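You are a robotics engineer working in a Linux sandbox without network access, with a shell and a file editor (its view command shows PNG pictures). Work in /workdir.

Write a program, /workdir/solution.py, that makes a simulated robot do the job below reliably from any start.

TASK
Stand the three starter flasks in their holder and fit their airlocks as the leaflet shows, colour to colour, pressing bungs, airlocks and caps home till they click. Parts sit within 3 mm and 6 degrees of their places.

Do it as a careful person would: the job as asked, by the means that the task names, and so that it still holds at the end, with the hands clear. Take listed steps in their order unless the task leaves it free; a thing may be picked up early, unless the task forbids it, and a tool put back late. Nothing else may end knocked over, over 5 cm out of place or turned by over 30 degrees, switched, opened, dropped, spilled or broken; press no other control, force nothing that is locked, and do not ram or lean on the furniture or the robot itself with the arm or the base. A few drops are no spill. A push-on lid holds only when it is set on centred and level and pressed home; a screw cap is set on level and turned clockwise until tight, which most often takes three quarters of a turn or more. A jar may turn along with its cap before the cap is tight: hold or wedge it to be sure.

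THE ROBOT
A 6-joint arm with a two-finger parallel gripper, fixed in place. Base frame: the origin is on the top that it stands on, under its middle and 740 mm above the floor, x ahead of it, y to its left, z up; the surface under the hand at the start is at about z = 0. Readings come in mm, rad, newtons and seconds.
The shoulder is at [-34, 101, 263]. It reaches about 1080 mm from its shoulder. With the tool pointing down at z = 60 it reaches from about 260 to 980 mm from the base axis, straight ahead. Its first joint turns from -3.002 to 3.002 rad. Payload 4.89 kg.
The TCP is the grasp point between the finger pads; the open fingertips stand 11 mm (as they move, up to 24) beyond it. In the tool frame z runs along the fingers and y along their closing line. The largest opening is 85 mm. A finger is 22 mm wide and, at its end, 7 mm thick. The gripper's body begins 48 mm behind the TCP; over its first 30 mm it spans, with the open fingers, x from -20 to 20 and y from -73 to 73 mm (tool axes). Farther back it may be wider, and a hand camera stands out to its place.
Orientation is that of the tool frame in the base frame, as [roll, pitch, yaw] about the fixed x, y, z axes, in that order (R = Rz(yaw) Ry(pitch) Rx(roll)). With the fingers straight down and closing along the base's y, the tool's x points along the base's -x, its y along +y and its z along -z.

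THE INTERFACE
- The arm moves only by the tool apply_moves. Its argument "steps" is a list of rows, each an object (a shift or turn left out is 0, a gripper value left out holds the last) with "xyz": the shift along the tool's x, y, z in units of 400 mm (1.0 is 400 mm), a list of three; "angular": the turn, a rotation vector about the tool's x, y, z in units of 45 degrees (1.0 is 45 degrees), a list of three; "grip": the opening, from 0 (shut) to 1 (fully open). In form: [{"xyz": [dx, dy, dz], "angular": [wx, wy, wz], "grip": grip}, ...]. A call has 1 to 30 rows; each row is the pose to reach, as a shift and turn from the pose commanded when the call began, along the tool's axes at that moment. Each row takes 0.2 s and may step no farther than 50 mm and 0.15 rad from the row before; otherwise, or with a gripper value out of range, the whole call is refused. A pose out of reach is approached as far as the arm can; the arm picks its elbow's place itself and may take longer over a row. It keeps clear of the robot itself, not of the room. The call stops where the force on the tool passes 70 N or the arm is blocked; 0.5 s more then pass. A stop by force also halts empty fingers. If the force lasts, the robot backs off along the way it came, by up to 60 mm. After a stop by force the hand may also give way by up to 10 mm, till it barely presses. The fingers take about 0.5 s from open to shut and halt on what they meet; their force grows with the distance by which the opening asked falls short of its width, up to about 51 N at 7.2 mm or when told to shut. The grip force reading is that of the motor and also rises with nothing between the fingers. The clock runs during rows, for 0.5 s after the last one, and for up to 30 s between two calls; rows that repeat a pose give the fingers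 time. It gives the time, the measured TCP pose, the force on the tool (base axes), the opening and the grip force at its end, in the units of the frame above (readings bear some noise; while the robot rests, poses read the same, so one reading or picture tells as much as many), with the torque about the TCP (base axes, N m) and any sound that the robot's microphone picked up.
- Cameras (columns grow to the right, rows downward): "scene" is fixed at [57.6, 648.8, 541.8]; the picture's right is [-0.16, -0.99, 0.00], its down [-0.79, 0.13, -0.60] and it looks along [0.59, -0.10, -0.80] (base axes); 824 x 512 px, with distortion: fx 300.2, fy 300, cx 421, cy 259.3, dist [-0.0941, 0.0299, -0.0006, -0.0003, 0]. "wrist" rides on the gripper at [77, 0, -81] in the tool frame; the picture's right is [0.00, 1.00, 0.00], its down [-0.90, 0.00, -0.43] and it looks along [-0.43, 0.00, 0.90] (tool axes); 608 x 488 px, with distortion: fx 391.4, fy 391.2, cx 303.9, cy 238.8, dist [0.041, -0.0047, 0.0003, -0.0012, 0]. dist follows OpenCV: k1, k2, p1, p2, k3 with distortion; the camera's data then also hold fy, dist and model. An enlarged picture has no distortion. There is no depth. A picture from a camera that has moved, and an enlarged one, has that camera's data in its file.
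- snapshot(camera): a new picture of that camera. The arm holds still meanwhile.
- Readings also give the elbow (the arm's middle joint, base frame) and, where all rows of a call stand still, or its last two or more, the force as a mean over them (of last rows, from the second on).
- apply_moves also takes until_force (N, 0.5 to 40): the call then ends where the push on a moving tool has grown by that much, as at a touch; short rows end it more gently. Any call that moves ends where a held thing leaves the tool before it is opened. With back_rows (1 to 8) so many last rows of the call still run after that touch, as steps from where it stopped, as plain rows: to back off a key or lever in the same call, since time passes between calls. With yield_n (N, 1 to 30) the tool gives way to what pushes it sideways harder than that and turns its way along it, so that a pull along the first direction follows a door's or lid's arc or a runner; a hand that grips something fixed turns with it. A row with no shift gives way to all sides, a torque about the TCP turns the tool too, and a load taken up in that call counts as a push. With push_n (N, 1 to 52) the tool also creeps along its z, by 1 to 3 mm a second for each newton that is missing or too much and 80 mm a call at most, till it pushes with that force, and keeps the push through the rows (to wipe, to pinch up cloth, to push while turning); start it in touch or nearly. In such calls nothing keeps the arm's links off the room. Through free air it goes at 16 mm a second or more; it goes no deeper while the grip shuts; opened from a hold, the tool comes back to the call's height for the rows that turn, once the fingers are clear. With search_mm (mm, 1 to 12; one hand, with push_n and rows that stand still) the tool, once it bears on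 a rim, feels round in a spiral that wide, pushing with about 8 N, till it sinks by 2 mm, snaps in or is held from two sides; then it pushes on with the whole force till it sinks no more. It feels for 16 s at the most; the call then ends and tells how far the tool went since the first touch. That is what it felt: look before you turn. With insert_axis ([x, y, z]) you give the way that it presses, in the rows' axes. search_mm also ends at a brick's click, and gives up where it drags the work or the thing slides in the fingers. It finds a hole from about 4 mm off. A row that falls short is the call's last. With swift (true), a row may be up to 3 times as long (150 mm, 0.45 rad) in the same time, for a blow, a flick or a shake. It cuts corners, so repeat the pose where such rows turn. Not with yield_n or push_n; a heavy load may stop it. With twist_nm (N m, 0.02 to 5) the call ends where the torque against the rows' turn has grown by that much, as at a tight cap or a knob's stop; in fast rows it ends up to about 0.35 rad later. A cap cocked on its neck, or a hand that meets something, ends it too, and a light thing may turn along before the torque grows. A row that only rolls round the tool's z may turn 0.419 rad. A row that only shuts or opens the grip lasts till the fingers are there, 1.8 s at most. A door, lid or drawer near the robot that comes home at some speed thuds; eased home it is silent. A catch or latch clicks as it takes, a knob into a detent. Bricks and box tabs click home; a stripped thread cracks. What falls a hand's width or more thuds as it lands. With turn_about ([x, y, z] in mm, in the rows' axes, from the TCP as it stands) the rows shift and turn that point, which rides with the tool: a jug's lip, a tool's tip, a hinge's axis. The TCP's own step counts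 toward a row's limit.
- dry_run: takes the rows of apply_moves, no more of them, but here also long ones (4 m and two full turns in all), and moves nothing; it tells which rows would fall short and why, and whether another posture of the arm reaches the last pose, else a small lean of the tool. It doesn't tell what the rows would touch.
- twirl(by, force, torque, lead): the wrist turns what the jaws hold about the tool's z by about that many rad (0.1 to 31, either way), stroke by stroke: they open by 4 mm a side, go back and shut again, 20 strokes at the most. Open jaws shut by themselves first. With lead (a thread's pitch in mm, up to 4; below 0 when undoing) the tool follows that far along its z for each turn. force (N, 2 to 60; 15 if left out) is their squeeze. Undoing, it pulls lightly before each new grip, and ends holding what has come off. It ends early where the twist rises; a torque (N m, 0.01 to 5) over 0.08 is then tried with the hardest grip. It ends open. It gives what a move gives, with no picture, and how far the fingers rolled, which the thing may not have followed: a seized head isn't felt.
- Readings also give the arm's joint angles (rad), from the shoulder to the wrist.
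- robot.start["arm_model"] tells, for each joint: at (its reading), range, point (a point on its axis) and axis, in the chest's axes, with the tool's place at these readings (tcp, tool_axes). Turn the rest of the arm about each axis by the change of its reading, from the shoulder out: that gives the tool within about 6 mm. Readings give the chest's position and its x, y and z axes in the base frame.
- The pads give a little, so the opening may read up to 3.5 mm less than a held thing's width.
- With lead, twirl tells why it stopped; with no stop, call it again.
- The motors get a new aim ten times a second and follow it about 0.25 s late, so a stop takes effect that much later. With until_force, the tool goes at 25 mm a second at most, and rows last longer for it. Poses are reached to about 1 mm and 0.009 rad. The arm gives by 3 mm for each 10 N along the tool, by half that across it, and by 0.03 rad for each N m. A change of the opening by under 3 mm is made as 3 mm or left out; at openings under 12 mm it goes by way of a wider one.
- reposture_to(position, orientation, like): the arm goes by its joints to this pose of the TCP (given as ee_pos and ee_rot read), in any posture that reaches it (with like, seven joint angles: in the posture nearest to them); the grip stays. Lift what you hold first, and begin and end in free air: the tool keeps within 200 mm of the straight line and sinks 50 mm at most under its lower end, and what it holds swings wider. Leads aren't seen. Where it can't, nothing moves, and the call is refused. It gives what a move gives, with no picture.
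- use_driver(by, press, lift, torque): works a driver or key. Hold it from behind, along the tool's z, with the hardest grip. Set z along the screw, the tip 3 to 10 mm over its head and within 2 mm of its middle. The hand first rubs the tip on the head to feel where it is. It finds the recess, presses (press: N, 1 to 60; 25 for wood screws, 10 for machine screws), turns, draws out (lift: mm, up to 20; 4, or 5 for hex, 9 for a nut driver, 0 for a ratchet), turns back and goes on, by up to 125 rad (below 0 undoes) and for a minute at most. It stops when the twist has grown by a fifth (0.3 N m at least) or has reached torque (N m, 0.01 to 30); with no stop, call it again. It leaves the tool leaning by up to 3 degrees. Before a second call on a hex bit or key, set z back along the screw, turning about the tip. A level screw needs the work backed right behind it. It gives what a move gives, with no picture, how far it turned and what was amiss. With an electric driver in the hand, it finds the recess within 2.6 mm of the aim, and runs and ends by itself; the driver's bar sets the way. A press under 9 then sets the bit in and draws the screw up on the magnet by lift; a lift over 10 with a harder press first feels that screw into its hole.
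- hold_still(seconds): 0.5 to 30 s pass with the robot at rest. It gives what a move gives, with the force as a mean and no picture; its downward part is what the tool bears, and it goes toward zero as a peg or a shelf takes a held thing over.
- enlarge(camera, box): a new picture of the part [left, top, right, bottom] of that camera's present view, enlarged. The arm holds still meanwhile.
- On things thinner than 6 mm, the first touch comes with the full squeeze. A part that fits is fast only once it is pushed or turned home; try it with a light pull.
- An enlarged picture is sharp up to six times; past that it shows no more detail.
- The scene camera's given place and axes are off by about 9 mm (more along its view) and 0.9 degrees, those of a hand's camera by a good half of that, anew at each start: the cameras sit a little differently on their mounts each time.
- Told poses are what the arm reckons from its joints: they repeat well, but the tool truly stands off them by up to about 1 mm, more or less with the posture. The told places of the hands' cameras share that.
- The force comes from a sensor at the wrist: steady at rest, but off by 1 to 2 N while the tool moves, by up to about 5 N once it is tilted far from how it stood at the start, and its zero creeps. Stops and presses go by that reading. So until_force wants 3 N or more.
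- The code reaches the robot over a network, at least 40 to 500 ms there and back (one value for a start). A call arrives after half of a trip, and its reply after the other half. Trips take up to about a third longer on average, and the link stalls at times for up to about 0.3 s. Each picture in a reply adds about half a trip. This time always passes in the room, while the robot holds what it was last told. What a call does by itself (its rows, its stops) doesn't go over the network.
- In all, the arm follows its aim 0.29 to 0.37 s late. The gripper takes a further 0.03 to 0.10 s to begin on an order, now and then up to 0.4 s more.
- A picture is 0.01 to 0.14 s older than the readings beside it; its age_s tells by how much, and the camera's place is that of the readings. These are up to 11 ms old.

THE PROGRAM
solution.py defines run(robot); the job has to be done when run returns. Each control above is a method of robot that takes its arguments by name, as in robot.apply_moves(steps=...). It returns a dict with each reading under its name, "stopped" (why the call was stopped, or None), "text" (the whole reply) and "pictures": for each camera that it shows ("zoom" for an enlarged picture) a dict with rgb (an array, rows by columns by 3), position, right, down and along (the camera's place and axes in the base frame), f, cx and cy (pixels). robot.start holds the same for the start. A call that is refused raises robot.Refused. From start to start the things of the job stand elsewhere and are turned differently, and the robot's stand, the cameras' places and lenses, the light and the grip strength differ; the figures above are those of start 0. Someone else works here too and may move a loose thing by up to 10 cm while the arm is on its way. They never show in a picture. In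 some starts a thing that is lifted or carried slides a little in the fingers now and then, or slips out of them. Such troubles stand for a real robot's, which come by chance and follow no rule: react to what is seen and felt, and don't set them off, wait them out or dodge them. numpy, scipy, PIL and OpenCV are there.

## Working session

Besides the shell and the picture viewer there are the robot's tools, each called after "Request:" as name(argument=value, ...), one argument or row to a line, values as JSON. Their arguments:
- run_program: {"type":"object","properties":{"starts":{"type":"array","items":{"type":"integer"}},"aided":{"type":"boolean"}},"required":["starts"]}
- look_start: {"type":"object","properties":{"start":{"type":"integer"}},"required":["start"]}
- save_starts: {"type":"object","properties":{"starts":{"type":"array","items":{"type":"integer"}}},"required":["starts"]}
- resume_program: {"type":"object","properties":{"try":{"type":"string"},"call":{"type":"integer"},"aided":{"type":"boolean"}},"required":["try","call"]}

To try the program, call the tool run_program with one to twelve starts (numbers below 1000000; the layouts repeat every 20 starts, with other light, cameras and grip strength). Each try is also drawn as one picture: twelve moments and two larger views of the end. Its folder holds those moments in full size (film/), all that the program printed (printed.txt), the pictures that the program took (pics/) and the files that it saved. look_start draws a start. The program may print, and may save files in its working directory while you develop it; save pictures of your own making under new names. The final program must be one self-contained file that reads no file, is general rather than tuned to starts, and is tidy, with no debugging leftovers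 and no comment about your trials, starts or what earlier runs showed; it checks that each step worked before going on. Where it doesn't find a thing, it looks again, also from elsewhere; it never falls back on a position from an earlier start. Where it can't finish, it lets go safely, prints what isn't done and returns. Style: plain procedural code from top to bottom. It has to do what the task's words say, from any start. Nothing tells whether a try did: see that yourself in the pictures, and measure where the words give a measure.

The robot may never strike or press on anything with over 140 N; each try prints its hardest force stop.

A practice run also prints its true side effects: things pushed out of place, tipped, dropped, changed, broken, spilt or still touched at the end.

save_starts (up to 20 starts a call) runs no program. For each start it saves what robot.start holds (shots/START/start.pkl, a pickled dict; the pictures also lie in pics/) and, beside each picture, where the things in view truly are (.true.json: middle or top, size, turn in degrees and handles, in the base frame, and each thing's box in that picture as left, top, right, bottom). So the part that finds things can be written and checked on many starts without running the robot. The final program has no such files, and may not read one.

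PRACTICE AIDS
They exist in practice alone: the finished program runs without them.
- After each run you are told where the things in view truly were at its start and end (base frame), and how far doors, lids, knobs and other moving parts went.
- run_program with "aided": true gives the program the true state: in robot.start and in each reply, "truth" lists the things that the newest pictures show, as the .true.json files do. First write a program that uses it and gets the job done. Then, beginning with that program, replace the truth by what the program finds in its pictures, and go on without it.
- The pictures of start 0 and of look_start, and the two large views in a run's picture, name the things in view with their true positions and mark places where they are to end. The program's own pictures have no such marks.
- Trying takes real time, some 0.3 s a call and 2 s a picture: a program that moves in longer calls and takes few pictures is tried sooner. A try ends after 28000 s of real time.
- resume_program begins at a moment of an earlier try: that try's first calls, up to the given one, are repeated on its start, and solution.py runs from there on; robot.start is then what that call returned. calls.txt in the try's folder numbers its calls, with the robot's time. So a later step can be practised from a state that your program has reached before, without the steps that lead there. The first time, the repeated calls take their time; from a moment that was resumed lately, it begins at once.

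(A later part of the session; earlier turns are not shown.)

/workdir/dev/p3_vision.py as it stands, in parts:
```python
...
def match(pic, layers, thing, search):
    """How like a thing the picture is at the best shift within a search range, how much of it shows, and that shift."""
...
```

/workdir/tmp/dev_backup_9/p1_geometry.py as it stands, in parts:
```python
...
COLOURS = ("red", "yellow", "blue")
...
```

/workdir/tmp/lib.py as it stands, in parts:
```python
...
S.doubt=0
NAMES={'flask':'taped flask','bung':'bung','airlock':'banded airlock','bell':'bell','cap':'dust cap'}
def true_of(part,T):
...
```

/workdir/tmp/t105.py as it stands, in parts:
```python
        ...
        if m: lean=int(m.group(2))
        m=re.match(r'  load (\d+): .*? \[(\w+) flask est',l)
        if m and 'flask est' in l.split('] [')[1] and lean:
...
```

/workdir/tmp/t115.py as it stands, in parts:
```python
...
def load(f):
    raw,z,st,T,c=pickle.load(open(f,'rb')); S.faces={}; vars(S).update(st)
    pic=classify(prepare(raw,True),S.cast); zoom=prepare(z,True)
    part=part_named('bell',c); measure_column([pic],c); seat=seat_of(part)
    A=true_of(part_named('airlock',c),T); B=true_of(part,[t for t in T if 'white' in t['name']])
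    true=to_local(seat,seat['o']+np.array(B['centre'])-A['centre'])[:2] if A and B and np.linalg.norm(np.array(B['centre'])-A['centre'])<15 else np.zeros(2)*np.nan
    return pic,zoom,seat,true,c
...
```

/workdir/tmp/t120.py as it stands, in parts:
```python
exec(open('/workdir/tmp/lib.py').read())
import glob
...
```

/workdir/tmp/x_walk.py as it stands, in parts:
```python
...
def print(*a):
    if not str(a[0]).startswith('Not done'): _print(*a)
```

```bash
cd /workdir && awk '/== fit red cap/,/END/' runs/103_start1100/full.txt | cut -c1-220 | head -50; grep -n "==" runs/103_start1100/full.txt; echo;  awk '/== fit red cap/,/END/' runs/103_start1095/full.txt | cut -c1-220 | head -50
```

```text
== fit red cap red call 343 t 616.3 cpu 76
  plan red cap: lean 24 lowest 1.5 cost 6+3 open 59 away [22.6 17.3 63.9]
    345 t625.9 n34  p [139.6 731.2  90.5] off [0.  0.1 0.3] F [-0.3 -1.3 -0.3] T [0.12, -0.03, -0.05] w 59.3  
  look 346: moved 0 [red cap est [114.6 711.9   6. ] tilt 0.0 err [-0.4  0.9  0. ] true tilt 0 z [0.0, 12.0]]
    347 t627.7 n2  p [128.7 721.5  58.1] off [ 0.1 -0.2  0.3] F [-0.2 -1.7 -0.7] T [0.15, 0.01, -0.09] w 59.3  
    348 t630.0 n2 {'until_force': 8} p [118.  714.   26.6] off [ 0.7 -0.2  0.6] F [-0.3 -1.2  0. ] T [0.11, -0.03, -0.03] w 59.3  
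    349 t631.3 n1  p [118.1 714.1  26.9] off [ 0.8 -0.1  0.9] F [ 0.  -0.9  0.8] T [0.1, 0.02, -0.06] w 40.0  
    350 t632.8 n3  p [117.9 714.1  72.4] off [ 0.6 -0.1  0.4] F [ 0.3 -1.9 -0.7] T [0.18, 0.08, -0.12] w 40.0 h [114.7 711.6  45.5]  
    351 t636.3 n13  p [194.9 383.9 287.3] off [-0.2 -0.3 -0.6] F [-1.4 -0.5 -0.3] T [0.02, -0.14, -0.01] w 40.0 h [191.  382.9 260.4]  
  load 352: shift [-0.6  0.1 -0.1] turn [-0.  0. -0.] [red cap est [191.  383.8 266.9] tilt 0.2 err [ 0.   0.8 -0.1] true tilt 0 z [261.0, 273.0]] [red airlock est [191.1 384.  177.1] tilt 0.1 err [0.1 1.  0.1] true tilt
    353 t638.3 n2  p [195.4 384.4 255.8] off [ 0.  -0.1 -0.3] F [-1.3 -0.8 -0.6] T [0.06, -0.13, -0.03] w 40.0 h [190.8 383.2 229.3]  
    354 t640.2 n4 {'until_force': 5} p [195.5 384.7 249.6] off [0. 0. 0.] F [-0.3 -1.4 -0.7] T [0.09, 0.03, -0.08] w 40.0 h [190.9 383.5 223.1]  stopped in row 4: the force on the tool changed by as much a
    355 t641.9 n3 {'until_force': 5} p [196.6 385.8 250.5] off [0. 0. 0.] F [-0.7 -1.1 -1.2] T [0.08, -0.02, -0.06] w 40.0 h [192.2 384.4 223.9]  stopped in row 3: the force on the tool changed by as much a
    356 t643.5 n3 {'until_force': 5} p [194.8 385.6 250.6] off [0. 0. 0.] F [-1.1 -1.1 -1. ] T [0.09, -0.07, -0.06] w 40.0 h [190.2 384.4 224.1]  stopped in row 3: the force on the tool changed by as much a
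    357 t645.2 n3 {'until_force': 5} p [193.3 384.6 249.3] off [0. 0. 0.] F [-0.7 -0.7 -0.7] T [0.04, -0.05, -0.03] w 40.0 h [188.9 383.4 222.7]  stopped in row 3: the force on the tool changed by as much a
    358 t647.1 n3 {'until_force': 5} p [196.8 385.5 242.6] off [0. 0. 0.] F [-1.2 -0.6 -3.9] T [0.05, 0.03, -0.03] w 40.0 h [192.1 384.1 216.1] snap stopped in row 3: the force on the tool changed by as much a
    359 t648.2 n1  p [197.5 385.6 242.7] off [0.7 0.1 0.1] F [-1.7 -1.  -3.4] T [0.11, 0.05, -0.05] w 40.0 h [192.8 384.2 216.2]  
    360 t649.5 n1  p [197.3 385.6 243.9] off [0.5 0.1 1.3] F [-0.4 -1.1 -0.3] T [0.1, -0.03, -0.06] w 59.5  
    361 t651.4 n5  p [224.4 392.6 308.2] off [ 0.4 -0.1  1.5] F [-0.7 -1.5 -1. ] T [0.13, -0.04, -0.09] w 59.5  
  done clicked [red cap est [193.7 381.5 221.2] tilt 0.2 err [0.7 0.5 0.2] true tilt 0 z [215.0, 227.0]]
    363 t653.8 n5  p [289.4 467.7 467.6] off [0.5 0.3 1.6] F [-0.8 -0.2  0. ] T [0.04, -0.11, -0.03] w 59.5  
END red tilt 0 [6.0, 146.0] centre in holder [-2.3 -2.4 76. ] est [-1.3 -2.5 76.2]
16:== aside blue airlock blue call 20 t 36.2 cpu 37
36:== fit blue flask blue call 34 t 92.0 cpu 41
62:== fit yellow flask yellow call 53 t 129.3 cpu 43
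89:== fit red flask red call 73 t 171.3 cpu 45
109:== fit red flask red call 84 t 189.0 cpu 48
129:== fit red flask red call 95 t 207.3 cpu 51
149:== fit red flask red call 106 t 226.6 cpu 54
170:== fit blue bung blue call 123 t 255.6 cpu 55
190:== fit yellow bung yellow call 140 t 282.6 cpu 56
210:== fit red bung red call 157 t 311.8 cpu 58
232:== fit blue airlock blue call 176 t 342.8 cpu 60
254:== fit yellow airlock yellow call 193 t 374.2 cpu 63
276:== fit red airlock red call 210 t 409.2 cpu 68
302:== fit bell blue call 232 t 453.6 cpu 70
331:== fit bell yellow call 256 t 487.6 cpu 72
361:== fit bell red call 281 t 522.0 cpu 73
390:== fit blue cap blue call 305 t 556.4 cpu 74
413:== fit yellow cap yellow call 325 t 589.0 cpu 75
434:== fit red cap red call 343 t 616.3 cpu 76

== fit red cap red call 442 t 716.4 cpu 108
  plan red cap: lean -24 lowest 1.5 cost 6+3 open 59 away [-22.6  17.3  63.9]
    443 t723.9 n28  p [ 80.4 642.1  89.3] off [-0.1 -1.  -0.9] F [ 0.8  0.  -0.4] T [0.01, 0.11, 0.01] w 58.7  
  look 444: moved 0 [red cap est [105.  623.7   6. ] tilt 0.0 err [-1.  -0.3  0. ] true tilt 0 z [0.0, 12.0]]
    445 t725.2 n2  p [ 91.9 634.7  59.3] off [ 0.4 -1.1  0.2] F [0.3 0.1 0. ] T [0.0, 0.06, 0.02] w 58.7  
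    446 t727.3 n2 {'until_force': 8} p [102.3 625.8  25.8] off [ 0.5 -1.1 -0.3] F [ 0.1 -0.1  0.2] T [0.04, 0.06, 0.03] w 58.7  
    447 t729.1 n1  p [102.1 625.8  25.8] off [ 0.3 -1.1 -0.3] F [ 0.1 -0.1  0.3] T [0.03, 0.05, 0.03] w 40.1  
    448 t730.4 n3  p [102.  625.9  72. ] off [ 0.2 -1.  -0.1] F [ 0.2  0.  -0.2] T [0.01, 0.04, 0.0] w 40.1 h [104.8 623.6  46.2]  
    449 t733.1 n9  p [241.6 436.4 287.2] off [ 1.2 -0.4  0.7] F [ 0.  -0.3  0.1] T [0.03, 0.02, 0.03] w 40.1 h [242.8 433.  261.4]  
  load 450: shift [ 0.2 -0.1  1. ] turn [ 0. -0.  0.] [red cap est [242.9 432.3 266.6] tilt 0.4 err [-0.1  0.3 -0.4] true tilt 0 z [261.0, 273.0]] [red airlock est [241.  434.1 176.7] tilt 0.1 err [ 0.   0.1 -0.3] true t
    451 t734.5 n2  p [238.8 438.8 255.1] off [0.3 0.3 0.6] F [ 0.  -0.4  0. ] T [0.05, 0.02, 0.06] w 40.1 h [240.6 434.8 228.5]  
    452 t736.6 n4 {'until_force': 5} p [240.4 437.7 241.2] off [0. 0. 0.] F [-0.1 -1.2 -2.6] T [0.02, 0.07, 0.04] w 40.1 h [241.9 434.  214.5] snap stopped in row 4: the force on the tool changed by as much a
    453 t737.6 n1  p [240.5 437.7 241.2] off [0.1 0.  0. ] F [ 0.4 -0.9 -4. ] T [0.02, 0.08, 0.03] w 40.1 h [242.1 434.  214.5]  
    454 t738.7 n1  p [240.3 437.7 242.5] off [-0.1  0.   1.3] F [-0.4 -1.6 -0.4] T [0.2, -0.04, 0.09] w 59.7  
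    455 t740.4 n5  p [228.5 463.7 305.9] off [-1.  -0.5  0.8] F [ 0.6 -1.2 -0.5] T [0.12, 0.08, 0.01] w 59.7  
  done clicked [red cap est [241.  434.7 220.8] tilt 0.1 err [-1.  -0.3 -0.2] true tilt 0 z [215.0, 227.0]]
    457 t742.3 n5  p [199.3 540.  480.3] off [-1.6  0.1  0.6] F [ 0.1  0.5 -0.5] T [-0.05, 0.02, -0.02] w 59.7  
END red tilt 0 [6.0, 146.0] centre in holder [ 2.3 -1.6 76. ] est [ 2.  -0.2 75.8]
```

```bash
cd /workdir && cat > tmp/t121.py <<'EOF'
import glob,re,numpy as np,sys
np.set_printoptions(precision=1,suppress=True,linewidth=200)
res={'red':[],'blue':[],'yellow':[]}
for f in sorted(glob.glob('/workdir/runs/*/full.txt')):
    n=int(f.split('/')[-2][:3])
    if n<int(sys.argv[1]): continue
    for l in open(f):
        m=re.match(r'END (\w+) tilt (\d+) .* centre in holder \[(.*?)\] est \[(.*?)\]',l)
        if m:
            t=np.array(m[3].split(),float); e=np.array(m[4].split(),float)
            if abs(t[2]-77)<4 and np.linalg.norm(t[:2])<10: res[m[1]].append((f.split('/')[-2],t,e))
for c,v in res.items():
    T=np.array([x[1] for x in v]); E=np.array([x[2] for x in v])
    n=np.linalg.norm(T[:,:2],axis=1)
    print(c,len(v),'mean',T.mean(0),'sd',T.std(0),'>2.5:',(n>2.5).sum(),'>3:',(n>3).sum(),'est err sd',(E-T).std(0),(E-T).mean(0))
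    if c!='yellow':
        for x,k in zip(v,n):
            if k>2.4: print('   ',x[0],x[1],x[2])
EOF
python tmp/t121.py 60
```

```text
red 130 mean [-0.  -0.6 76. ] sd [0.9 1.1 0. ] >2.5: 10 >3: 4 est err sd [0.8 0.9 0.4] [-0.2 -0.2 -0.2]
    061_start60 [-2.2  1.  76. ] [-1.  -0.7 76.2]
    061_start72 [-2.4 -3.4 76. ] [-2.7 -2.7 76.4]
    062_start81 [ 1.8 -2.1 76. ] [-0.8 -1.1 75.9]
    070_start153 [-1.3 -2.1 76. ] [-2.2 -2.5 75.7]
    073_start1000 [ 0.9 -2.4 76. ] [ 1.  -2.5 76.2]
    073_start1014 [-0.9 -2.3 76. ] [-1.5 -1.8 75.8]
    073_start1023 [ 1.2 -2.3 76. ] [ 1.1 -2.3 75.7]
    074_start1031 [ 2.  -2.2 76. ] [ 1.5 -1.4 75.7]
    086_start1043 [-0.6 -5.  76. ] [-0.7 -0.1 75.4]
    088_start1050 [-0.9 -2.8 76. ] [-0.4 -2.7 76.3]
    089_start1064 [-2.2 -2.2 76. ] [-0.8 -2.1 75.5]
    103_start1095 [ 2.3 -1.6 76. ] [ 2.  -0.2 75.8]
    103_start1100 [-2.3 -2.4 76. ] [-1.3 -2.5 76.2]
blue 129 mean [ 0.1  0.4 76. ] sd [0.6 0.8 0.1] >2.5: 3 >3: 0 est err sd [0.8 0.9 0.4] [-0.1 -0.3 -0.3]
    068_start148 [ 1.5  2.1 76. ] [ 0.7 -0.9 76. ]
    070_start148 [ 1.4  2.3 76. ] [-0.2  0.1 76. ]
    086_start1043 [ 0.4 -2.5 76. ] [-1.6  1.  75.3]
    088_start1054 [ 0.7  2.4 76. ] [ 1.  -0.2 76.1]
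yellow 134 mean [ 3.6  1.7 78.2] sd [0.8 0.8 0.4] >2.5: 133 >3: 125 est err sd [0.8 0.9 0.6] [-0.1 -0.4  0.1]
```

```bash
cd /workdir && sed -n 1,300p dev/p3_vision.py
```

```text
# ---------------------------------------------------------------- pictures

# How a face looks. The first four are told by their colour; "glass" may look like anything.
LOOKS = ("red", "yellow", "blue", "grey", "bare", "glass", "hidden")
GREY, BARE, GLASS, HIDDEN = range(3, 7)
TABLE_CHROMA = np.array([0.27, 0.30])
MOUNT_DOUBT = np.array([5, 5, 9, 0.012, 0.012, 0.012])  # how far the hand's camera may sit off its told pose


def prepare(raw, on_hand):
    """A picture without distortion, with its camera's data."""
    lens = np.array([[raw["f"], 0, raw["cx"]], [0, raw.get("fy", raw["f"]), raw["cy"]], [0, 0, 1]], float)
    size = raw["rgb"].shape[1::-1]
    u, v = cv2.initUndistortRectifyMap(lens, np.array(raw.get("dist", [0] * 5), float), None, lens, size, cv2.CV_32F)
    left, _, right = np.linalg.svd(np.array([raw["right"], raw["down"], raw["along"]], float))
    axes, place = left @ right, np.array(raw["position"], float)
    tool = axes.T @ S.camera_axes
    return {"rgb": cv2.remap(raw["rgb"].astype(np.float32), u, v, cv2.INTER_CUBIC, None, cv2.BORDER_REPLICATE),
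            "outside": (u < 1) | (v < 1) | (u > size[0] - 2) | (v > size[1] - 2),
            "f": lens.diagonal()[:2], "centre": lens[:2, 2], "place": place, "axes": axes,
            "hand": (place - tool @ S.camera_place, tool, S.width) if on_hand else None}


def chroma(pic):
    rgb = np.log(np.maximum(cv2.GaussianBlur(pic["rgb"], (0, 0), 0.7), 0) + 4)
    return rgb[..., :2] - rgb[..., 1:]


def classify(pic, cast):
    """Add, for each look, a map from 0 to 1 of where the picture shows it."""
    u, v = np.moveaxis(chroma(pic) - cast, -1, 0)
    light = cv2.GaussianBlur(pic["rgb"].max(-1), (0, 0), 0.7)
    lit = (light - 28) / 16
    margins = [np.minimum.reduce([(u - v - 0.3) / 0.2, (u - 0.35) / 0.2, lit]),
               np.minimum.reduce([(v - u - 0.3) / 0.2, (0.33 + 0.06 * v - u) / 0.08, lit]),
               np.minimum.reduce([(-u - v - 0.33) / 0.14, lit]),
               np.minimum.reduce([(0.35 - u - v) / 0.14, (0.11 + u + v) / 0.1, (0.2 - abs(u - v)) / 0.1, (light - 55) / 25])]
    pic["maps"] = np.stack([np.clip(m + 0.5, 0, 1) for m in margins], -1).astype(np.float32)
    pic["light"] = light
    return pic


def take_picture():
    """A new picture from the hand; its camera's pose also tells the tool's pose more finely than the readings."""
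    pic = prepare(S.robot.snapshot(camera="wrist")["pictures"]["wrist"], True)
    set_pose(*pic["hand"][:2])
    return classify(pic, S.cast)


def camera(pic):
    """The place of a picture's camera, and its right, down and along as rows."""
    if pic["hand"] is None:
        return pic["place"], pic["axes"]
    return pic["place"] + S.mount[:3] @ pic["axes"], turn(S.mount[3:]).T @ pic["axes"]


def pixels(pic, seen):
    """Where points that are given in the camera's axes show in the picture."""
    return pic["centre"] + pic["f"] * seen[..., :2] / np.maximum(seen[..., 2:], 8)


def project(pic, points):
    place, axes = camera(pic)
    return pixels(pic, (points - place) @ axes.T)


def at_height(pic, pixel, z):
    """The point at height z that shows at a pixel."""
    place, axes = camera(pic)
    ray = np.r_[(pixel - pic["centre"]) / pic["f"], 1] @ axes
    return place + ray * (z - place[2]) / min(ray[2], -1e-3)


def sample(image, points, outside=0):
    points = points.astype(np.float32)
    return cv2.remap(image, points[..., 0], points[..., 1], cv2.INTER_LINEAR, None, cv2.BORDER_CONSTANT, outside)


def corners(low, high):
    return np.array([(x, y, z) for x in (low[0], high[0]) for y in (low[1], high[1]) for z in (low[2], high[2])], float)


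def faces_of(thing):
    """The convex pieces of a thing as (points in its own axes, look)."""
    key = thing["kind"], thing["colour"]
    if key not in S.faces:
        if thing["kind"] == "holder":
            faces = [(circle(29.4, POCKET_FLOOR + 0.2, 48) + (pocket_x(c), 0, 0), c) for c in COLOURS]
            faces += [(corners((-36, -67, HOLDER_TOP), (36, -49, HOLDER_TOP)) + (pocket_x(c), 0, 0), c) for c in COLOURS]
            faces += [(corners((164, -17, 0), (188, 17, 8)) * (side, 1, 1), "glass") for side in (-1, 1)]
        elif thing["kind"] == "stand":
            faces = [(corners(STAND_SIZE * (-0.5, -0.5, 0), STAND_SIZE * (0.5, 0.5, 1)), "bare")]
        elif thing["kind"] == "leaflet":
            sheet = corners((-LEAFLET_WIDTH / 2, 0, 0), (LEAFLET_WIDTH / 2, 0, LEAFLET_LENGTH))
            faces = [(sheet @ turn([-LEAFLET_LEAN, 0, 0]).T, "grey")]
        else:
            faces = [(np.vstack([circle(r0, h0, 40), circle(r1, h1, 40)]), thing["colour"] if look == "colour" else look)
                     for h0, r0, h1, r1, look in CONES[thing["kind"]]]
        S.faces[key] = [(points, LOOKS.index(look)) for points, look in faces]
    return S.faces[key]


def fill(image, outline, value):
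    cv2.fillConvexPoly(image, np.round(np.clip(outline, -2e4, 2e4) * 16).astype(np.int32), value, cv2.LINE_8, 4)


def hull_order(points):
    return cv2.convexHull(points.astype(np.float32), returnPoints=False)[:, 0]


def hand_mask(pic):
    """Where a picture shows nothing, or the robot's own fingers."""
    mask = pic["outside"].astype(np.uint8)
    if pic["hand"] is not None:
        p, R, width = pic["hand"]
        y, z, slack = width / 2, fingertip(width), S.mount_slack
        pad = np.vstack([corners((-11 - slack, y - slack, z - 39), (11 + slack, y + 7 + slack, z + slack / 2)),
                         corners((-8 - slack, y, z - 39), (8 + slack, y + 14 + slack, z - 10))])
        link = np.vstack([corners((-12 - slack, y + 4, z - 42), (12 + slack, y + 15 + slack, z - 34)),
                          corners((-15 - slack, y + 10, z - 58), (15 + slack, y + 30 + slack, z - 46)),
                          corners((-19 - slack, y / 2 + 4, -56), (19 + slack, y / 2 + 20, -50))])
        for piece in (pad, link):
            for side in (-1, 1):
                outline = project(pic, p + (piece * (1, side, 1)) @ R.T)
                fill(mask, outline[hull_order(outline)], 1)
    return mask > 0


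def outlines(pic, things):
    """The things' faces in a picture, farthest first, as (thing, look, outline in pixels, outline in space)."""
    place, axes = camera(pic)
    size = np.array(pic["outside"].shape[::-1])
    found = []
    for thing in things:
        squash = min(S.width / 39, 1) if thing is S.held and thing["kind"] == "bung" else 1
        for points, look in faces_of(thing):
            points = to_world(thing, points * (1, squash, 1))
            seen = (points - place) @ axes.T
            flat = pixels(pic, seen)
            if seen[:, 2].max() > 20 and np.all(flat.max(0) > 0) and np.all(flat.min(0) < size):
                order = hull_order(flat)
                depth = np.linalg.norm(points.mean(0) - place) + 1e4 * (thing["kind"] not in CONES)
                found.append((depth, thing, look, flat[order], points[order]))
    return [face[1:] for face in sorted(found, key=lambda face: -face[0])]


def draw(pic, things):
    """The picture as it is expected: the number of the face at each pixel, the faces, and each number's look."""
    faces = outlines(pic, things)
    numbers = np.zeros(pic["outside"].shape, np.uint8)
    for number, (_, _, outline, _) in enumerate(faces, 1):
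        fill(numbers, outline, number)
    numbers[hand_mask(pic)] = len(faces) + 1
    return numbers, faces, np.array([BARE] + [face[1] for face in faces] + [HIDDEN])


# ---------------------------------------------------------------- measuring by edges

def find_edges(pic, drawing, things, reach):
    """Points on the things' expected edges, the edges' normals, and how far out along these they really show."""
    numbers, faces, looks = drawing
    ours = np.array([False] + [any(face[0] is thing for thing in things) for face in faces] + [False])

    def number_at(points):
        return cv2.remap(numbers, points[None].astype(np.float32), None, cv2.INTER_NEAREST, None,
                         cv2.BORDER_CONSTANT, len(faces) + 1)[0]

    found = []
    for number in np.flatnonzero(ours):
        _, look, outline, points = faces[number - 1]
        sides = np.roll(outline, -1, 0) - outline
        ends = np.cumsum(np.linalg.norm(sides, axis=1))
        if ends[-1] < 8:
            continue
        steps = np.arange(0.5, ends[-1], max(2.5, ends[-1] / 150))
        side = np.searchsorted(ends, steps)
        share = (ends[side] - steps) / np.linalg.norm(sides[side], axis=1)
        points = share[:, None] * points[side] + (1 - share[:, None]) * np.roll(points, -1, 0)[side]
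        flat, normal = project(pic, points), unit(sides[side] @ [[0, -1], [1, 0]])
        beyond = number_at(flat + 2.2 * normal)
        keep = number_at(flat - 0.8 * normal) == number
        keep &= (looks[beyond] != look) | ((look == GREY) & ~ours[beyond])
        keep &= (look < BARE) | (ours[beyond] & (looks[beyond] < BARE))
        for distance in (2.2, 3 + reach, -3 - reach):
            keep &= looks[number_at(flat + distance * normal)] != HIDDEN
        found.append((points[keep], normal[keep], np.full(keep.sum(), look), looks[beyond][keep]))
    if sum(len(face[0]) for face in found) < 6:
        return np.zeros((0, 3)), np.zeros((0, 2)), np.zeros(0)
    points, normal, inner, outer = (np.concatenate(column) for column in zip(*found))

    sign = (inner[:, None] == np.arange(4)).astype(float) - (outer[:, None] == np.arange(4))
    return locate_edges(pic, pic["maps"], sign, (inner == GREY) & (outer >= GREY), points, normal, reach)


def finger_edges(pic, reach):
    """The same for the far sides and the ends of the finger pads."""
    p, R, width = pic["hand"]
    y, z = width / 2, fingertip(width)
    points, normals = [], []
    for side in (-1, 1):
        middle = project(pic, p + R @ (0, side * y, z - 15))
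        for a, b in (((-11, side * y, z - 30), (-11, side * y, z - 7)), ((-5, side * y, z), (5, side * y, z))):
            points.append(p + np.linspace(a, b, 10) @ R.T)
            first, last = project(pic, points[-1][[0, -1]])
            normal = unit((last - first) @ [[0, -1], [1, 0]])
            normals += [normal * np.sign(normal @ (first - middle))] * 10
    dark = np.clip(3 - 4 * pic["light"] / np.median(pic["light"]), 0, 1)
    return locate_edges(pic, dark, np.ones((40, 1)), np.zeros(40, bool), np.vstack(points), np.array(normals), reach)


def locate_edges(pic, maps, sign, pale, points, normal, reach):
    """Search along each normal for the step down in a signed sum of maps; at pale points any contrast counts too."""
    flat = project(pic, points)
    along = np.arange(-reach - 3, reach + 3.1, 0.5)

    def steps_in(image):
        profile = sample(image, flat[:, None] + along[:, None] * normal[:, None])
        total = np.cumsum(profile.reshape(len(flat), len(along), -1), 1)
        return (2 * total[:, 6:-6] - total[:, :-12] - total[:, 12:]) / 6

    step = np.sum(steps_in(maps) * sign[:, None], -1)
    contrast = np.linalg.norm(steps_in(pic["rgb"]), axis=-1) / (sample(pic["light"], flat[None]).T + 20)
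    step[pale] = 0.2 * step[pale] + 0.9 * (contrast / (contrast + 0.12))[pale]
    best = np.argmax(step * (1 - 0.3 * (along[6:-6] / reach) ** 2), 1)
    offset = along[6:-6][best] + 0.25

    # The edge lies where the colour is half way between those on its two sides.
    rgb = sample(pic["rgb"], flat[:, None] + (offset[:, None] + np.arange(-3, 3.1, 0.5))[..., None] * normal[:, None])
    inside, outside = rgb[:, :3].mean(1, keepdims=True), rgb[:, -3:].mean(1, keepdims=True)
    mix = np.sum((rgb - outside) * (inside - outside), -1) / (np.sum((inside - outside) ** 2, -1) + 1)
    fine = 0.5 * np.clip(mix[:, 2:-2], -0.2, 1.2).sum(1) - 2.25
    keep = step[np.arange(len(best)), best] > 0.35
    return points[keep], normal[keep], (offset + np.clip(fine, -1.5, 1.5))[keep]


def freedom(things, pivot, frame, shifts, turns):
    """Things that move as one: by about these shifts along a frame's axes, and these turns about them at a pivot."""
    return {"things": things, "pivot": np.array(pivot, float), "frame": frame,
            "spread": np.r_[np.broadcast_to(shifts, 3), np.broadcast_to(turns, 3)] + 1e-6}


def adjust(pics, groups, reaches=(10, 5, 3, 2), calibrate=False):
    """Move the groups, and the camera on its mount if asked, till their edges fit; gives each one's fitting points.

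    The fingers' edges help with the camera only once it is nearly right, since they are so close to it."""
    spread = np.concatenate([group["spread"] for group in groups] + [calibrate * MOUNT_DOUBT + 1e-6])
    moved = np.r_[np.zeros(6 * len(groups)), calibrate * S.mount]
    others = [thing for thing in known_things() if not any(thing is t for g in groups for t in g["things"])]
    fitting = np.zeros(len(groups), int)
    for reach in reaches:
        rows, offsets, weights, owners = [], [], [], []
        for pic in pics:
            place, axes = camera(pic)
            drawing = draw(pic, others + [thing for group in groups for thing in group["things"]])
            edges = [find_edges(pic, drawing, group["things"], reach) for group in groups]
            if calibrate and reach < 7:
                edges.append(finger_edges(pic, 2 * reach))
            for i, (points, normal, offset) in enumerate(edges):
                seen = (points - place) @ axes.T
                normal = normal * pic["f"] / seen[:, 2:]
                slope = np.c_[normal, -np.sum(normal * seen[:, :2], 1) / seen[:, 2]]
                row = np.zeros((len(points), len(spread)))
                if i < len(groups):
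                    lever, frame = points - groups[i]["pivot"], groups[i]["frame"]
                    row[:, 6 * i:6 * i + 6] = np.c_[slope @ axes @ frame, np.cross(lever, slope @ axes) @ frame]
                row[:, -6:] = -np.c_[slope, np.cross(seen, slope)]
                rows.append(row * spread)
                offsets.append(offset)
                weights.append(np.full(len(points), 4 / (1 + len(points) / 40)))
                owners.append(np.full(len(points), i))
        rows, offsets, weights, owners = (np.concatenate(column) for column in (rows, offsets, weights, owners))
        misfit = 0 * offsets
        for tolerance in np.geomspace(reach, max(0.7, reach / 5), 6):
            weighted = rows.T * weights / (1 + (misfit / tolerance) ** 2) ** 2
            step = np.linalg.solve(weighted @ rows + np.eye(len(spread)), weighted @ offsets - moved / spread)
            misfit = offsets - rows @ step
        step *= spread
        moved += step
        for i, group in enumerate(groups):
            shift, twist = group["frame"] @ step[6 * i:6 * i + 3], turn(group["frame"] @ step[6 * i + 3:6 * i + 6])
            for thing in group["things"]:
                thing["o"] = group["pivot"] + shift + twist @ (thing["o"] - group["pivot"])
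                thing["R"] = twist @ thing["R"]
            group["pivot"] = group["pivot"] + shift
            fitting[i] = np.sum(abs(misfit[owners == i]) < 1.2)
        if calibrate:
            S.mount = moved[-6:].copy()
    return fitting


def find_circles(pic, pose, circles, contrast):
    """How well and how far off a pose's axis these circles fit best: (radius, height, 1 for an edge or -1 for none)."""
    shifts = grid_of((-5.4, -5.4), (5.5, 5.5), 0, 0.2).reshape(-1, 1, 3)
    rgb, fits = cv2.GaussianBlur(pic["rgb"], (0, 0), 1.2), 0
    for radius, height, sign in circles:
        inside, outside = (sample(rgb, project(pic, to_world(pose, shifts + circle(radius + step, height, 72))))
                           for step in (-0.35, 0.35))
        fits = fits + sign * np.tanh(np.linalg.norm(inside - outside, axis=-1) / contrast).mean(1)
```

```bash
cd /workdir && grep -n "did not take\|RECOVER\|SEARCH\|not found" runs/103_start1095/full.txt | head -20; awk '/== fit bell yellow/,/RECOVER/' runs/103_start1095/full.txt | cut -c1-240 | head -30; grep -c "did not take" runs/*/printed.txt | grep -v ":0" | tail -40
```

```text
293:  RECOVER bell 239 [126.1 954.7  58.4] 40.1
295:  SEARCH bell 240
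305:  RECOVER bell 258 [409.2 729.4 362. ] 40.1
306:  SEARCH bell 258
316:  RECOVER bell 276 [393.9 712.8 359.1] 40.1
317:  SEARCH bell 276
327:  RECOVER bell 294 [ 70.9 705.9 354.5] 40.1
328:  SEARCH bell 294
338:  RECOVER bell 312 [ 54.  430.9 357.1] 40.1
339:  SEARCH bell 312
349:  RECOVER bell 330 [409.8 729.5 362.9] 40.1
350:  SEARCH bell 330
360:  RECOVER bell 348 [394.4 712.6 358.8] 40.1
361:  SEARCH bell 348
371:  RECOVER bell 366 [ 70.2 705.9 353.7] 40.1
372:  SEARCH bell 366
382:  RECOVER bell 384 [ 54.5 431.7 357.4] 40.1
383:  SEARCH bell 384
393:  RECOVER bell 402 [410.  729.8 361.9] 40.1
== fit bell yellow call 233 t 396.2 cpu 62
  plan bell: lean 36 lowest 33 cost 21+20 open 39.5 away [-29.1 -29.1  56.6]
    234 t402.6 n19  p [ 98.6 927.1 114.9] off [-0.1  0.7 -0.5] F [ 0.9  2.  -0.9] T [-0.12, 0.09, -0.08] w 40.1  
  look 235: moved 0 [bell est [132.2 961.1  21. ] tilt 0.0 err [-1.8 -1.9  0. ] true tilt 0 z [0.0, 42.0]]
    236 t403.9 n2  p [112.4 941.   87.8] off [ 0.3  0.8 -0.1] F [ 0.9  1.8 -0.5] T [-0.13, 0.1, -0.07] w 40.1  
    237 t406.0 n2 {'until_force': 8} p [126.2 954.8  58.7] off [ 0.8  1.1 -0.2] F [ 0.5  1.7 -0.3] T [-0.13, 0.09, -0.08] w 40.1  
    238 t407.4 n1  p [126.1 954.7  58.5] off [ 0.7  1.  -0.4] F [ 0.   2.2 -0.1] T [-0.21, 0.05, -0.15] w 0.0  
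    239 t408.5 n1  p [126.1 954.7  58.4] off [ 0.7  1.  -0.5] F [-0.3  2.2  0.1] T [-0.22, 0.02, -0.17] w 40.1  
  RECOVER bell 239 [126.1 954.7  58.4] 40.1
runs/031_start0/printed.txt:2
runs/043_start30/printed.txt:1
runs/051_start45/printed.txt:1
runs/051_start48/printed.txt:1
runs/061_start64/printed.txt:1
runs/061_start69/printed.txt:1
runs/062_start90/printed.txt:1
runs/062_start92/printed.txt:1
runs/062_start95/printed.txt:1
runs/066_start114/printed.txt:1
runs/066_start128/printed.txt:1
runs/068_start141/printed.txt:1
runs/068_start144/printed.txt:1
runs/070_start140/printed.txt:1
runs/070_start141/printed.txt:2
runs/070_start146/printed.txt:1
runs/070_start153/printed.txt:1
runs/071_start1000/printed.txt:1
runs/071_start1006/printed.txt:1
runs/073_start1014/printed.txt:1
runs/073_start1016/printed.txt:1
runs/073_start1019/printed.txt:1
runs/073_start1023/printed.txt:1
runs/074_start1026/printed.txt:1
runs/074_start1028/printed.txt:1
runs/074_start1030/printed.txt:1
runs/074_start1034/printed.txt:1
runs/086_start1036/printed.txt:1
runs/086_start1039/printed.txt:1
runs/088_start1050/printed.txt:1
runs/088_start1052/printed.txt:1
runs/088_start1055/printed.txt:1
runs/090_start2002/printed.txt:1
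runs/091_start2021/printed.txt:1
runs/099_start1078/printed.txt:1
runs/099_start1079/printed.txt:1
runs/099_start1080/printed.txt:1
runs/103_start1095/printed.txt:1
runs/103_start1100/printed.txt:1
```

```bash
cd /workdir && sed -n 300,560p dev/p3_vision.py
```

```text
        fits = fits + sign * np.tanh(np.linalg.norm(inside - outside, axis=-1) / contrast).mean(1)
    return fits.max(), pose["R"] @ shifts[fits.argmax(), 0]


# ---------------------------------------------------------------- finding things

def top_view(pics, images, grid):
    """The mean of the pictures' images at the points of a grid in space; 0 where none of them sees."""
    total, count = 0, 0
    for pic, image in zip(pics, images):
        flat = project(pic, grid)
        seen = 1 - sample(hand_mask(pic).astype(np.float32), flat, 1)[..., None]
        total, count = total + seen * sample(image, flat).reshape(*grid.shape[:2], -1), count + seen
    return (total / np.maximum(count, 1)).astype(np.float32)


def best_match(view, grid, pattern, radius, yaws):
    """The place and turn at which a pattern fits all layers of a top view best, and how well."""
    cell = np.linalg.norm(grid[1, 0] - grid[0, 0])
    x, y = np.mgrid[-int(radius / cell):int(radius / cell) + 1, -int(radius / cell):int(radius / cell) + 1] * cell
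    best = (-np.inf,)
    for yaw in yaws:
        weights = pattern(x * np.cos(yaw) + y * np.sin(yaw), y * np.cos(yaw) - x * np.sin(yaw))
        fits = [cv2.filter2D(view[..., i], -1, w.astype(np.float32), borderType=cv2.BORDER_CONSTANT)
                for i, w in enumerate(weights)]
        fit = np.prod(np.maximum(fits, 0.02), 0) ** (1 / len(fits))
        if fit.max() > best[0]:
            best = fit.max(), grid[np.unravel_index(fit.argmax(), fit.shape)] * (1, 1, 0), yaw
    return best


def share(region):
    return region / max(region.sum(), 1)


def holder_pattern(x, y):
    weights = []
    for colour in COLOURS:
        radius, along = np.hypot(x - pocket_x(colour), y), abs(x - pocket_x(colour))
        label = (along < 36) & (abs(y + 58) < 9)
        around = ((radius > 35) & (radius < 44)) | ((along < 50) & (abs(y + 79) < 6)) | ((abs(along - 50) < 7) & (abs(y + 58) < 9))
        weights.append((share(radius < 29) + share(label) - 2 * share(around)) / 2)
    return weights


def grid_of(low, high, z, cell):
    x, y = np.mgrid[low[0]:high[0]:cell, low[1]:high[1]:cell]
    return np.stack([x, y, 0 * x + z], -1)


def find_holder(pics, low=(-500, -1100), high=(1150, 1100), cell=6.0):
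    grid = grid_of(low, high, 13, cell)
    tints = [np.clip(chroma(pic) @ [[1, -1.6, -0.9], [-1, 1, -0.9]] + (0, 0.1, 0), 0, 1) for pic in pics]
    view = top_view(pics, [tint.astype(np.float32) for tint in tints], grid)
    fit, place, yaw = best_match(view, grid, holder_pattern, 180, np.radians(np.arange(0, 360, 3)))
    return fit, new_thing("holder", None, place, turn(yaw * UP))


def stand_pattern(x, y):
    holes = [np.hypot(x - place, y) for place in (-66, 0, 66)]
    body, around = (abs(x) < 90) & (abs(y) < 26), (abs(x) < 105) & (abs(y) < 41)
    return [share((r > 8) & (r < 14)) - share(r < 4.5) for r in holes] + [2 * share(body) - 2 * share(around & ~body)]


def leaflet_pattern(x, y):
    sheet = (abs(x) < LEAFLET_WIDTH / 2) & (y > 0) & (y < 45)
    before = (abs(x) < LEAFLET_WIDTH / 2) & (y < 0) & (y > -25)
    beside = (abs(abs(x) - LEAFLET_WIDTH / 2 - 20) < 20) & (y > 0) & (y < 45)
    return [share(sheet) - 0.7 * share(before) - 0.3 * share(beside)]


def find_fixtures(pics):
    """Find the leaflet and the airlock stand, which the hand has to keep clear of."""
    wood = [np.clip(np.log((pic["light"] + 1) / cv2.blur(pic["light"] + 1, (99, 99))), -0.7, 0.3)
            * (1 - pic["maps"].max(-1)) for pic in pics]
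    searches = [("leaflet", 3, 5.0, [pic["maps"][..., GREY] for pic in pics], leaflet_pattern, 260, range(-30, 31, 2)),
                ("stand", STAND_SIZE[2], 2.5, [np.dstack([light] * 4) for light in wood], stand_pattern, 115, range(-90, 90, 3))]
    S.fixtures = []
    for kind, z, cell, images, pattern, radius, turns in searches:
        grid = to_world(S.holder, grid_of(*WORK_AREA, z, cell))
        fit, place, angle = best_match(top_view(pics, images, grid), grid, pattern, radius, np.radians(turns))
        if fit > 0.2:
            S.fixtures.append(new_thing(kind, None, place, turn((yaw_of(S.holder) + angle) * UP)))
            if kind == "leaflet":
                adjust(pics, [on_table(S.fixtures[-1])], (14, 8, 4))


def on_table(thing, shift=12):
    return freedom([thing], thing["o"], np.eye(3), (shift, shift, 0), (0, 0, 0.1 * (thing["kind"] not in CONES)))


def at_rest(thing):
    """The ways in which a loose part may stand off its present pose."""
    axis = axis_of(thing)
    if abs(axis[2]) > 0.95 and (thing["kind"] == "airlock" or thing["kind"] == "flask" and thing["o"][2] > 3):
        return freedom([thing], middle_of(thing), np.eye(3), (12, 12, 3), (0.08, 0.08, 0))
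    if abs(axis[2]) > 0.95:
        return on_table(thing)
    along = unit(axis * (1, 1, 0))
    tipped = thing["kind"] == "airlock" and not thing.get("flat")
    return freedom([thing], middle_of(thing), np.stack([along, np.cross(UP, along), UP], 1),
                   (12, 12, 6 * tipped), (0, 0.25 * tipped, 0.25))


def backdrop(pic, thing):
    """For each look: where a picture speaks for or against a thing, where else it shows the look, and what is open."""
    numbers, faces, looks = draw(pic, [other for other in known_things() if other is not thing])
    covering = np.array([False] + [face[0]["kind"] in CONES for face in faces] + [True])[numbers]
    layers = {}
    for look in {look for _, look in faces_of(thing) if look < BARE}:
        taken = cv2.dilate((covering | (looks[numbers] == look) | (looks[numbers] == GLASS)).astype(np.uint8),
                           np.ones((3, 3))) > 0
        shown = pic["maps"][..., look]
        lettering = cv2.dilate(pic["maps"][..., GREY], np.ones((2, 2))) if thing["kind"] == "flask" else 0
        against = np.where(covering, 0, np.maximum(1 - shown - lettering, 0))
        against = against * (0.55 if thing["kind"] == "bell" else 1)  # its shaded side takes on the table's colour
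        layers[look] = np.dstack([np.where(taken, 0, shown), against]).astype(np.float32)
    return layers


def match(pic, layers, thing, search):
    """How like a thing the picture is at the best shift within a search range, how much of it shows, and that shift."""
    faces = outlines(pic, [thing])
    if not faces:
        return 0, 0, np.zeros(2)
    every = np.vstack([face[2] for face in faces])
    low, high = np.floor(every.min(0)) - 10, np.ceil(every.max(0)) + 10
    if max(high - low) > 700:
        return 0, 0, np.zeros(2)
    expected = np.full((high - low).astype(int)[::-1], BARE, np.uint8)
    for _, look, outline, _ in faces:
        fill(expected, outline - low, look)
    move = np.array([[1, 0, search - low[0]], [0, 1, search - low[1]]], float)
    fits, amounts = [], []
    for look, layer in layers.items():
        region = (expected == look).astype(np.uint8)
        rim = (cv2.dilate(region, np.ones((9, 9))) > cv2.dilate(region, np.ones((3, 3)))) & (expected != GLASS)
        patch = cv2.warpAffine(layer, move, tuple((high - low).astype(int) + 2 * search), flags=cv2.INTER_NEAREST)
        pro, contra, stray = (cv2.matchTemplate(patch[..., i], share(part).astype(np.float32), cv2.TM_CCORR)
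                              for i, part in ((0, region), (1, region), (0, rim)))
        amounts.append(pro + contra)
        fits.append((pro - contra) / np.maximum(pro + contra, 0.4) - stray)
    fit = np.mean(fits, 0)
    at = np.unravel_index(fit.argmax(), fit.shape)
    return fit[at], np.mean(amounts, 0)[at], np.array(at[::-1]) - search


def hole_mismatch(pic, thing):
    """1 where a bung's top shows no hole or a cap's top shows one, else 0."""
    top = length_of(thing)
    if thing["kind"] not in ("bung", "cap") or angle_between(camera(pic)[0] - thing["o"], axis_of(thing)) > 0.9:
        return 0
    inner, outer = (sample(pic["light"], project(pic, to_world(thing, circle(r, top - 1, 12)))[None]) for r in (2.5, 12))
    return float((np.percentile(inner, 30) < 0.72 * np.median(outer)) != (thing["kind"] == "bung"))


def tell_ends(pic, part):
    """A bell or a cap looks much the same either way round, but its hollow end is unevenly dark inside the rim."""
    toward = unit(camera(pic)[0] - middle_of(part)) @ axis_of(part)
    if part["kind"] in ("bell", "cap") and abs(toward) > 0.6:
        radii = OUTLINE[part["kind"]][1][0] - np.arange(0, 10.1, 0.5)
        rings = project(pic, to_world(part, [circle(r, length_of(part) * (toward > 0), 24) for r in radii]))
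        light, hidden = sample(pic["light"], rings) + 1, sample(hand_mask(pic).astype(np.float32), rings, 1)
        darkest, lightest = np.percentile(light[8:], (10, 90))
        rim = light[3 * (part["kind"] == "cap"):7].max(0)
        evenness = max(np.median(light[7:16].min(0) / rim), darkest / lightest + 0.06)
        if hidden.mean() < 0.1 and (evenness < 0.86 if toward > 0 else evenness > 0.89):
            part.update(turned_round(part))


def likeness(pics, thing, backdrops=None):
    """How like a thing at its pose the pictures are, from -1 to 1, and how many full views of it they amount to."""
    total, amount = 0, 0
    for pic, layers in zip(pics, backdrops or [backdrop(pic, thing) for pic in pics]):
        fit, shown, _ = match(pic, layers, thing, 2)
        total, amount = total + shown * (fit - 0.5 * hole_mismatch(pic, thing)), amount + shown
    return total / max(amount, 0.3), amount


def colour_shown(pic, part):
    """How much of what should be in sight of a part shows its colours, from 0 to 1; 1 if next to nothing is in sight."""
    numbers, faces, looks = draw(pic, known_things())
    own = np.array([False] + [face[0] is part and face[1] < BARE for face in faces] + [False])[numbers]
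    own = cv2.erode(own.astype(np.uint8), np.ones((3, 3))) > 0
    return pic["maps"][own, looks[numbers[own]]].mean() if own.sum() > 150 else 1.0


def resting_poses(kind, place, fallen):
    """The ways in which a part may rest near a place: (its axis, the height of its lower end's middle)."""
    grounds = [0, POCKET_FLOOR + 2, HOLDER_TOP] if distance_to(S.holder, place * (1, 1, 0)) < 25 else [0]
    lying = [(lying_axis(kind, level(yaw)), LYING[kind][1]) for yaw in np.arange(24) * np.pi / 12]
    if kind == "airlock":
        poses = lying + [(-UP, 94)] * fallen
        if any(thing["kind"] == "stand" and distance_to(thing, place) < 25 for thing in S.fixtures):
            poses.append((UP, 8))
    else:
        poses = [(UP, 0)] + (lying + [(-UP, 32)] * (kind == "bung")) * fallen
    return [(axis, z + ground) for axis, z in poses for ground in (grounds if fallen or kind in ("flask", "airlock") else [0])]


def find_part(pics, thing, near=None, fallen=False):
    """Look for a part in the pictures, everywhere or near a place; True if it was found, and then it has its pose."""
    kind = thing["kind"]
    mark = {"flask": 69, "bung": 24, "airlock": 42, "bell": 24, "cap": 8}[kind]  # the height of its coloured middle
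    look = GREY if kind == "bell" else LOOKS.index(thing["colour"])
    backdrops = [backdrop(pic, thing) for pic in pics]
    guesses = []
    for pic, layers in zip(pics, backdrops):
        blobs = cv2.morphologyEx((layers[look][..., 0] > 0.5).astype(np.uint8), cv2.MORPH_OPEN, np.ones((2, 2)))
        _, _, stats, centres = cv2.connectedComponentsWithStats(cv2.dilate(blobs, np.ones((3, 3))))
        for (_, _, width, height, area), centre in zip(stats[1:], centres[1:]):
            place = at_height(pic, centre, mark if kind == "flask" else 20)
            scale = pic["f"][0] / np.linalg.norm(place - camera(pic)[0])
            if not 120 < area / scale ** 2 < 15000 or not is_on_bench(place, fallen):
                continue
            if near is not None and np.linalg.norm((place - near)[:2]) > 190:
                continue
            found = []
            for axis, z in resting_poses(kind, place, fallen):
                guess = dict(thing, R=align(UP, axis), flat=False)
                guess["o"] = at_height(pic, centre, z + mark * axis[2]) - mark * axis
                search = int(max(width, height) / 2 + (20 if kind == "flask" else 4) * scale)
                fit, _, shift = match(pic, layers, guess, min(search, 90))
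                guess["o"] = at_height(pic, centre + shift, z + mark * axis[2]) - mark * axis
                found.append((fit - 0.5 * hole_mismatch(pic, guess), guess))
            guesses += [(fit, guess) for fit, guess in sorted(found, key=lambda g: -g[0])[:3]
                        if fit > 0.05 and is_on_bench(middle_of(guess), fallen)]
    guesses = [guess for _, guess in sorted(guesses, key=lambda g: -g[0])[:24]]
    guesses.sort(key=lambda guess: -weigh(*likeness(pics, guess, backdrops)))
    best, before = (0.25, None), dict(thing)
    for guess in guesses[:3]:
        thing.update(guess)
        adjust(pics, [at_rest(thing)], (8, 4, 2))
        best = max(best, (weigh(*likeness(pics, thing, backdrops)), dict(thing)), key=lambda b: b[0])
    thing.update(best[1] or before)
    if best[1] is not None:
        thing["state"] = "loose"
        level_out(pics, thing)
    return best[1] is not None


def weigh(fit, amount):
    return fit * amount / (amount + 0.3)


def level_out(pics, thing):
    """An airlock that all but lies flat on the table does lie flat."""
    if thing["kind"] == "airlock" and abs(axis_of(thing)[2]) < 0.1 and on_axis(thing, 64)[2] < 19.5:
        middle, axis = on_axis(thing, 64), unit(axis_of(thing) * (1, 1, 0))
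        thing.update(o=np.r_[middle[:2], 17] - 64 * axis, R=align(UP, axis), flat=True)
        adjust(pics, [at_rest(thing)], (3, 2))
```

```bash
cd /workdir && cat > tmp/t122.py <<'EOF'
exec(open('/workdir/tmp/lib.py').read())
import glob,re,collections
out=[]
for run in sorted(glob.glob('runs/*_start*')):
    n=int(run[5:8])
    if n<int(sys.argv[1]) or not os.path.exists(run+'/full.txt'): continue
    txt=open(run+'/full.txt').read()
    if 'END' not in txt: continue
    steps=[]
    for m in re.finditer(r'== fit (\w+) (bung|airlock|cap) \w+ call (\d+)(.*?)(?=\n==|\Z)',txt,re.S):
        body=m[4]
        if 'done' not in body: continue
        loads=re.findall(r'load (\d+):',body)
        if not loads: continue
        tries=len(re.findall(r"'until_force': 5",body))
        calls=re.findall(r'\n    (\d+) t',body[:body.index('done')])
        steps.append((m[1],m[2],int(loads[-1]),int(calls[-1])+1,tries))
    for c,k,a,b,tries in steps:
        try:
            Ta=pickle.load(open(f'{run}/log/p{a:04d}.pkl','rb'))[2]; Tb=pickle.load(open(f'{run}/log/p{b:04d}.pkl','rb'))[2]
        except Exception as e: continue
        fa=[t for t in Ta if t['name']==c+' taped flask']; fb=[t for t in Tb if t['name']==c+' taped flask']
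        if fa and fb: out.append((run[5:],c,k,tries,np.linalg.norm(np.array(fa[0]['centre'])-fb[0]['centre']),a))
pickle.dump(out,open('tmp/t122.pkl','wb'))
for k in ('bung','airlock','cap'):
  for c in COLOURS:
    v=[o for o in out if o[2]==k and o[1]==c]
    print(k,c,len(v),'tries',sorted(collections.Counter(o[3] for o in v).items()))
    for lab,sel in (('1',[o for o in v if o[3]==1]),('>1',[o for o in v if o[3]>1])):
        d=np.array([o[4] for o in sel]); 
        if len(d): print('     tries',lab,len(d),'mean shift',d.mean().round(2),'>=2:',(d>=2).sum())
print([o for o in out if o[4]>=2])
EOF
time python tmp/t122.py 70
```

```text
bung red 77 tries [(1, 77)]
     tries 1 77 mean shift 0.37 >=2: 0
bung yellow 77 tries [(1, 75), (2, 1), (3, 1)]
     tries 1 75 mean shift 0.9 >=2: 0
     tries >1 2 mean shift 1.37 >=2: 0
bung blue 77 tries [(1, 77)]
     tries 1 77 mean shift 0.29 >=2: 1
airlock red 77 tries [(1, 58), (2, 7), (3, 5), (4, 4), (5, 1), (6, 1), (12, 1)]
     tries 1 58 mean shift 0.57 >=2: 5
     tries >1 19 mean shift 0.49 >=2: 1
airlock yellow 75 tries [(1, 62), (2, 3), (3, 10)]
     tries 1 62 mean shift 0.55 >=2: 0
     tries >1 13 mean shift 0.76 >=2: 0
airlock blue 76 tries [(1, 45), (2, 11), (3, 9), (4, 3), (5, 5), (6, 2), (10, 1)]
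     tries 1 45 mean shift 0.21 >=2: 0
     tries >1 31 mean shift 0.06 >=2: 0
cap red 77 tries [(1, 49), (2, 6), (3, 9), (4, 6), (5, 4), (6, 2), (12, 1)]
     tries 1 49 mean shift 0.18 >=2: 1
     tries >1 28 mean shift 0.59 >=2: 4
cap yellow 75 tries [(1, 57), (2, 9), (3, 5), (4, 3), (5, 1)]
     tries 1 57 mean shift 0.37 >=2: 0
     tries >1 18 mean shift 0.28 >=2: 0
cap blue 77 tries [(1, 50), (2, 6), (3, 10), (4, 4), (5, 2), (6, 1), (7, 1), (8, 1), (9, 1), (11, 1)]
     tries 1 50 mean shift 0.08 >=2: 0
     tries >1 27 mean shift 0.29 >=2: 0
[('073_start1000', 'red', 'airlock', 1, np.float64(2.23606797749979), 215), ('073_start1013', 'red', 'cap', 2, np.float64(2.0), 296), ('073_start1014', 'red', 'airlock', 1, np.float64(2.23606797749979), 191), ('074_start1031', 'red', 'airlock', 1, np.float64(3.1622776601683795), 211), ('086_start1040', 'red', 'airlock', 1, np.float64(2.0), 188), ('086_start1040', 'red', 'cap', 2, np.float64(2.0), 306), ('086_start1041', 'blue', 'bung', 1, np.float64(2.449489742783178), 126), ('086_start1043', 'red', 'cap', 12, np.float64(2.8284271247461903), 326), ('088_start1050', 'red', 'airlock', 1, np.float64(2.0), 203), ('089_start1062', 'red', 'airlock', 4, np.float64(2.23606797749979), 293), ('103_start1094', 'red', 'cap', 1, np.float64(2.23606797749979), 308), ('103_start1100', 'red', 'cap', 5, np.float64(2.8284271247461903), 352)]
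real	0m2.835s
user	0m1.139s
sys	0m0.576s
```

Request:
look_start(
  start=2,
)

```text
time: 0.0
ee_pos: [442.3, 130.2, 293.9]
ee_rot: [3.14, 0.0, 3.14]
wrist_force: [0.0, 0.0, 0.0]
torque: [0.0, 0.0, 0.0]
grip_width: 85.1
grip_force: 0.1
joint angles: [-0.012, -0.199, 0.0, 2.145, 1.946, 1.569, -0.01]
elbow: [-24.1, 8.0, 680.0]
chest position: [-0.1, -0.0, 263.1]
chest axes: [[1.0, 0.0, 0.0], [0.0, 1.0, 0.0], [0.0, 0.0, 1.0]]
pictures: runs/104_start2/pics/000_scene.png, runs/104_start2/pics/000_wrist.png
```

```bash
cd /workdir && ls -d runs/*start2 runs/*start22 runs/*start42 runs/*start62 runs/*start82 runs/*start102 runs/*start122 runs/*start142 runs/*start10?2 runs/*start20?2 2>/dev/null | tr '\n' ' '; echo; cat runs/091_start2022/printed.txt; ls tmp/x_*.py
```

```text
runs/034_start22 runs/036_start22 runs/037_start22 runs/038_start22 runs/061_start62 runs/069_start42 runs/071_start1002 runs/073_start1012 runs/074_start1032 runs/087_start1002 runs/088_start1052 runs/089_start1062 runs/090_start2002 runs/091_start2012 runs/091_start2022 runs/100_start1092 runs/101_start1092 runs/102_start1092 runs/104_start2 
blue flask: it was not found
blue flask: it was not found
blue flask: it was not found
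blue flask: it was not found
blue flask: it was not found
blue flask: it was not found
blue flask: it was not found
blue flask: it was not found
blue flask: it was not found
blue flask: it was not found
Not done: blue flask, blue bung, blue airlock, blue bell, blue cap
tmp/x_drop.py
tmp/x_empty.py
tmp/x_fall.py
tmp/x_fall2.py
tmp/x_flasks.py
tmp/x_h33.py
tmp/x_nudge.py
tmp/x_oor.py
tmp/x_press.py
tmp/x_press2.py
tmp/x_probe.py
tmp/x_ramp.py
tmp/x_rock.py
tmp/x_scan.py
tmp/x_scan2.py
tmp/x_stress.py
tmp/x_surv.py
tmp/x_text.py
tmp/x_top.py
tmp/x_tuck.py
tmp/x_walk.py
tmp/x_wall.py
tmp/x_yellow.py
```

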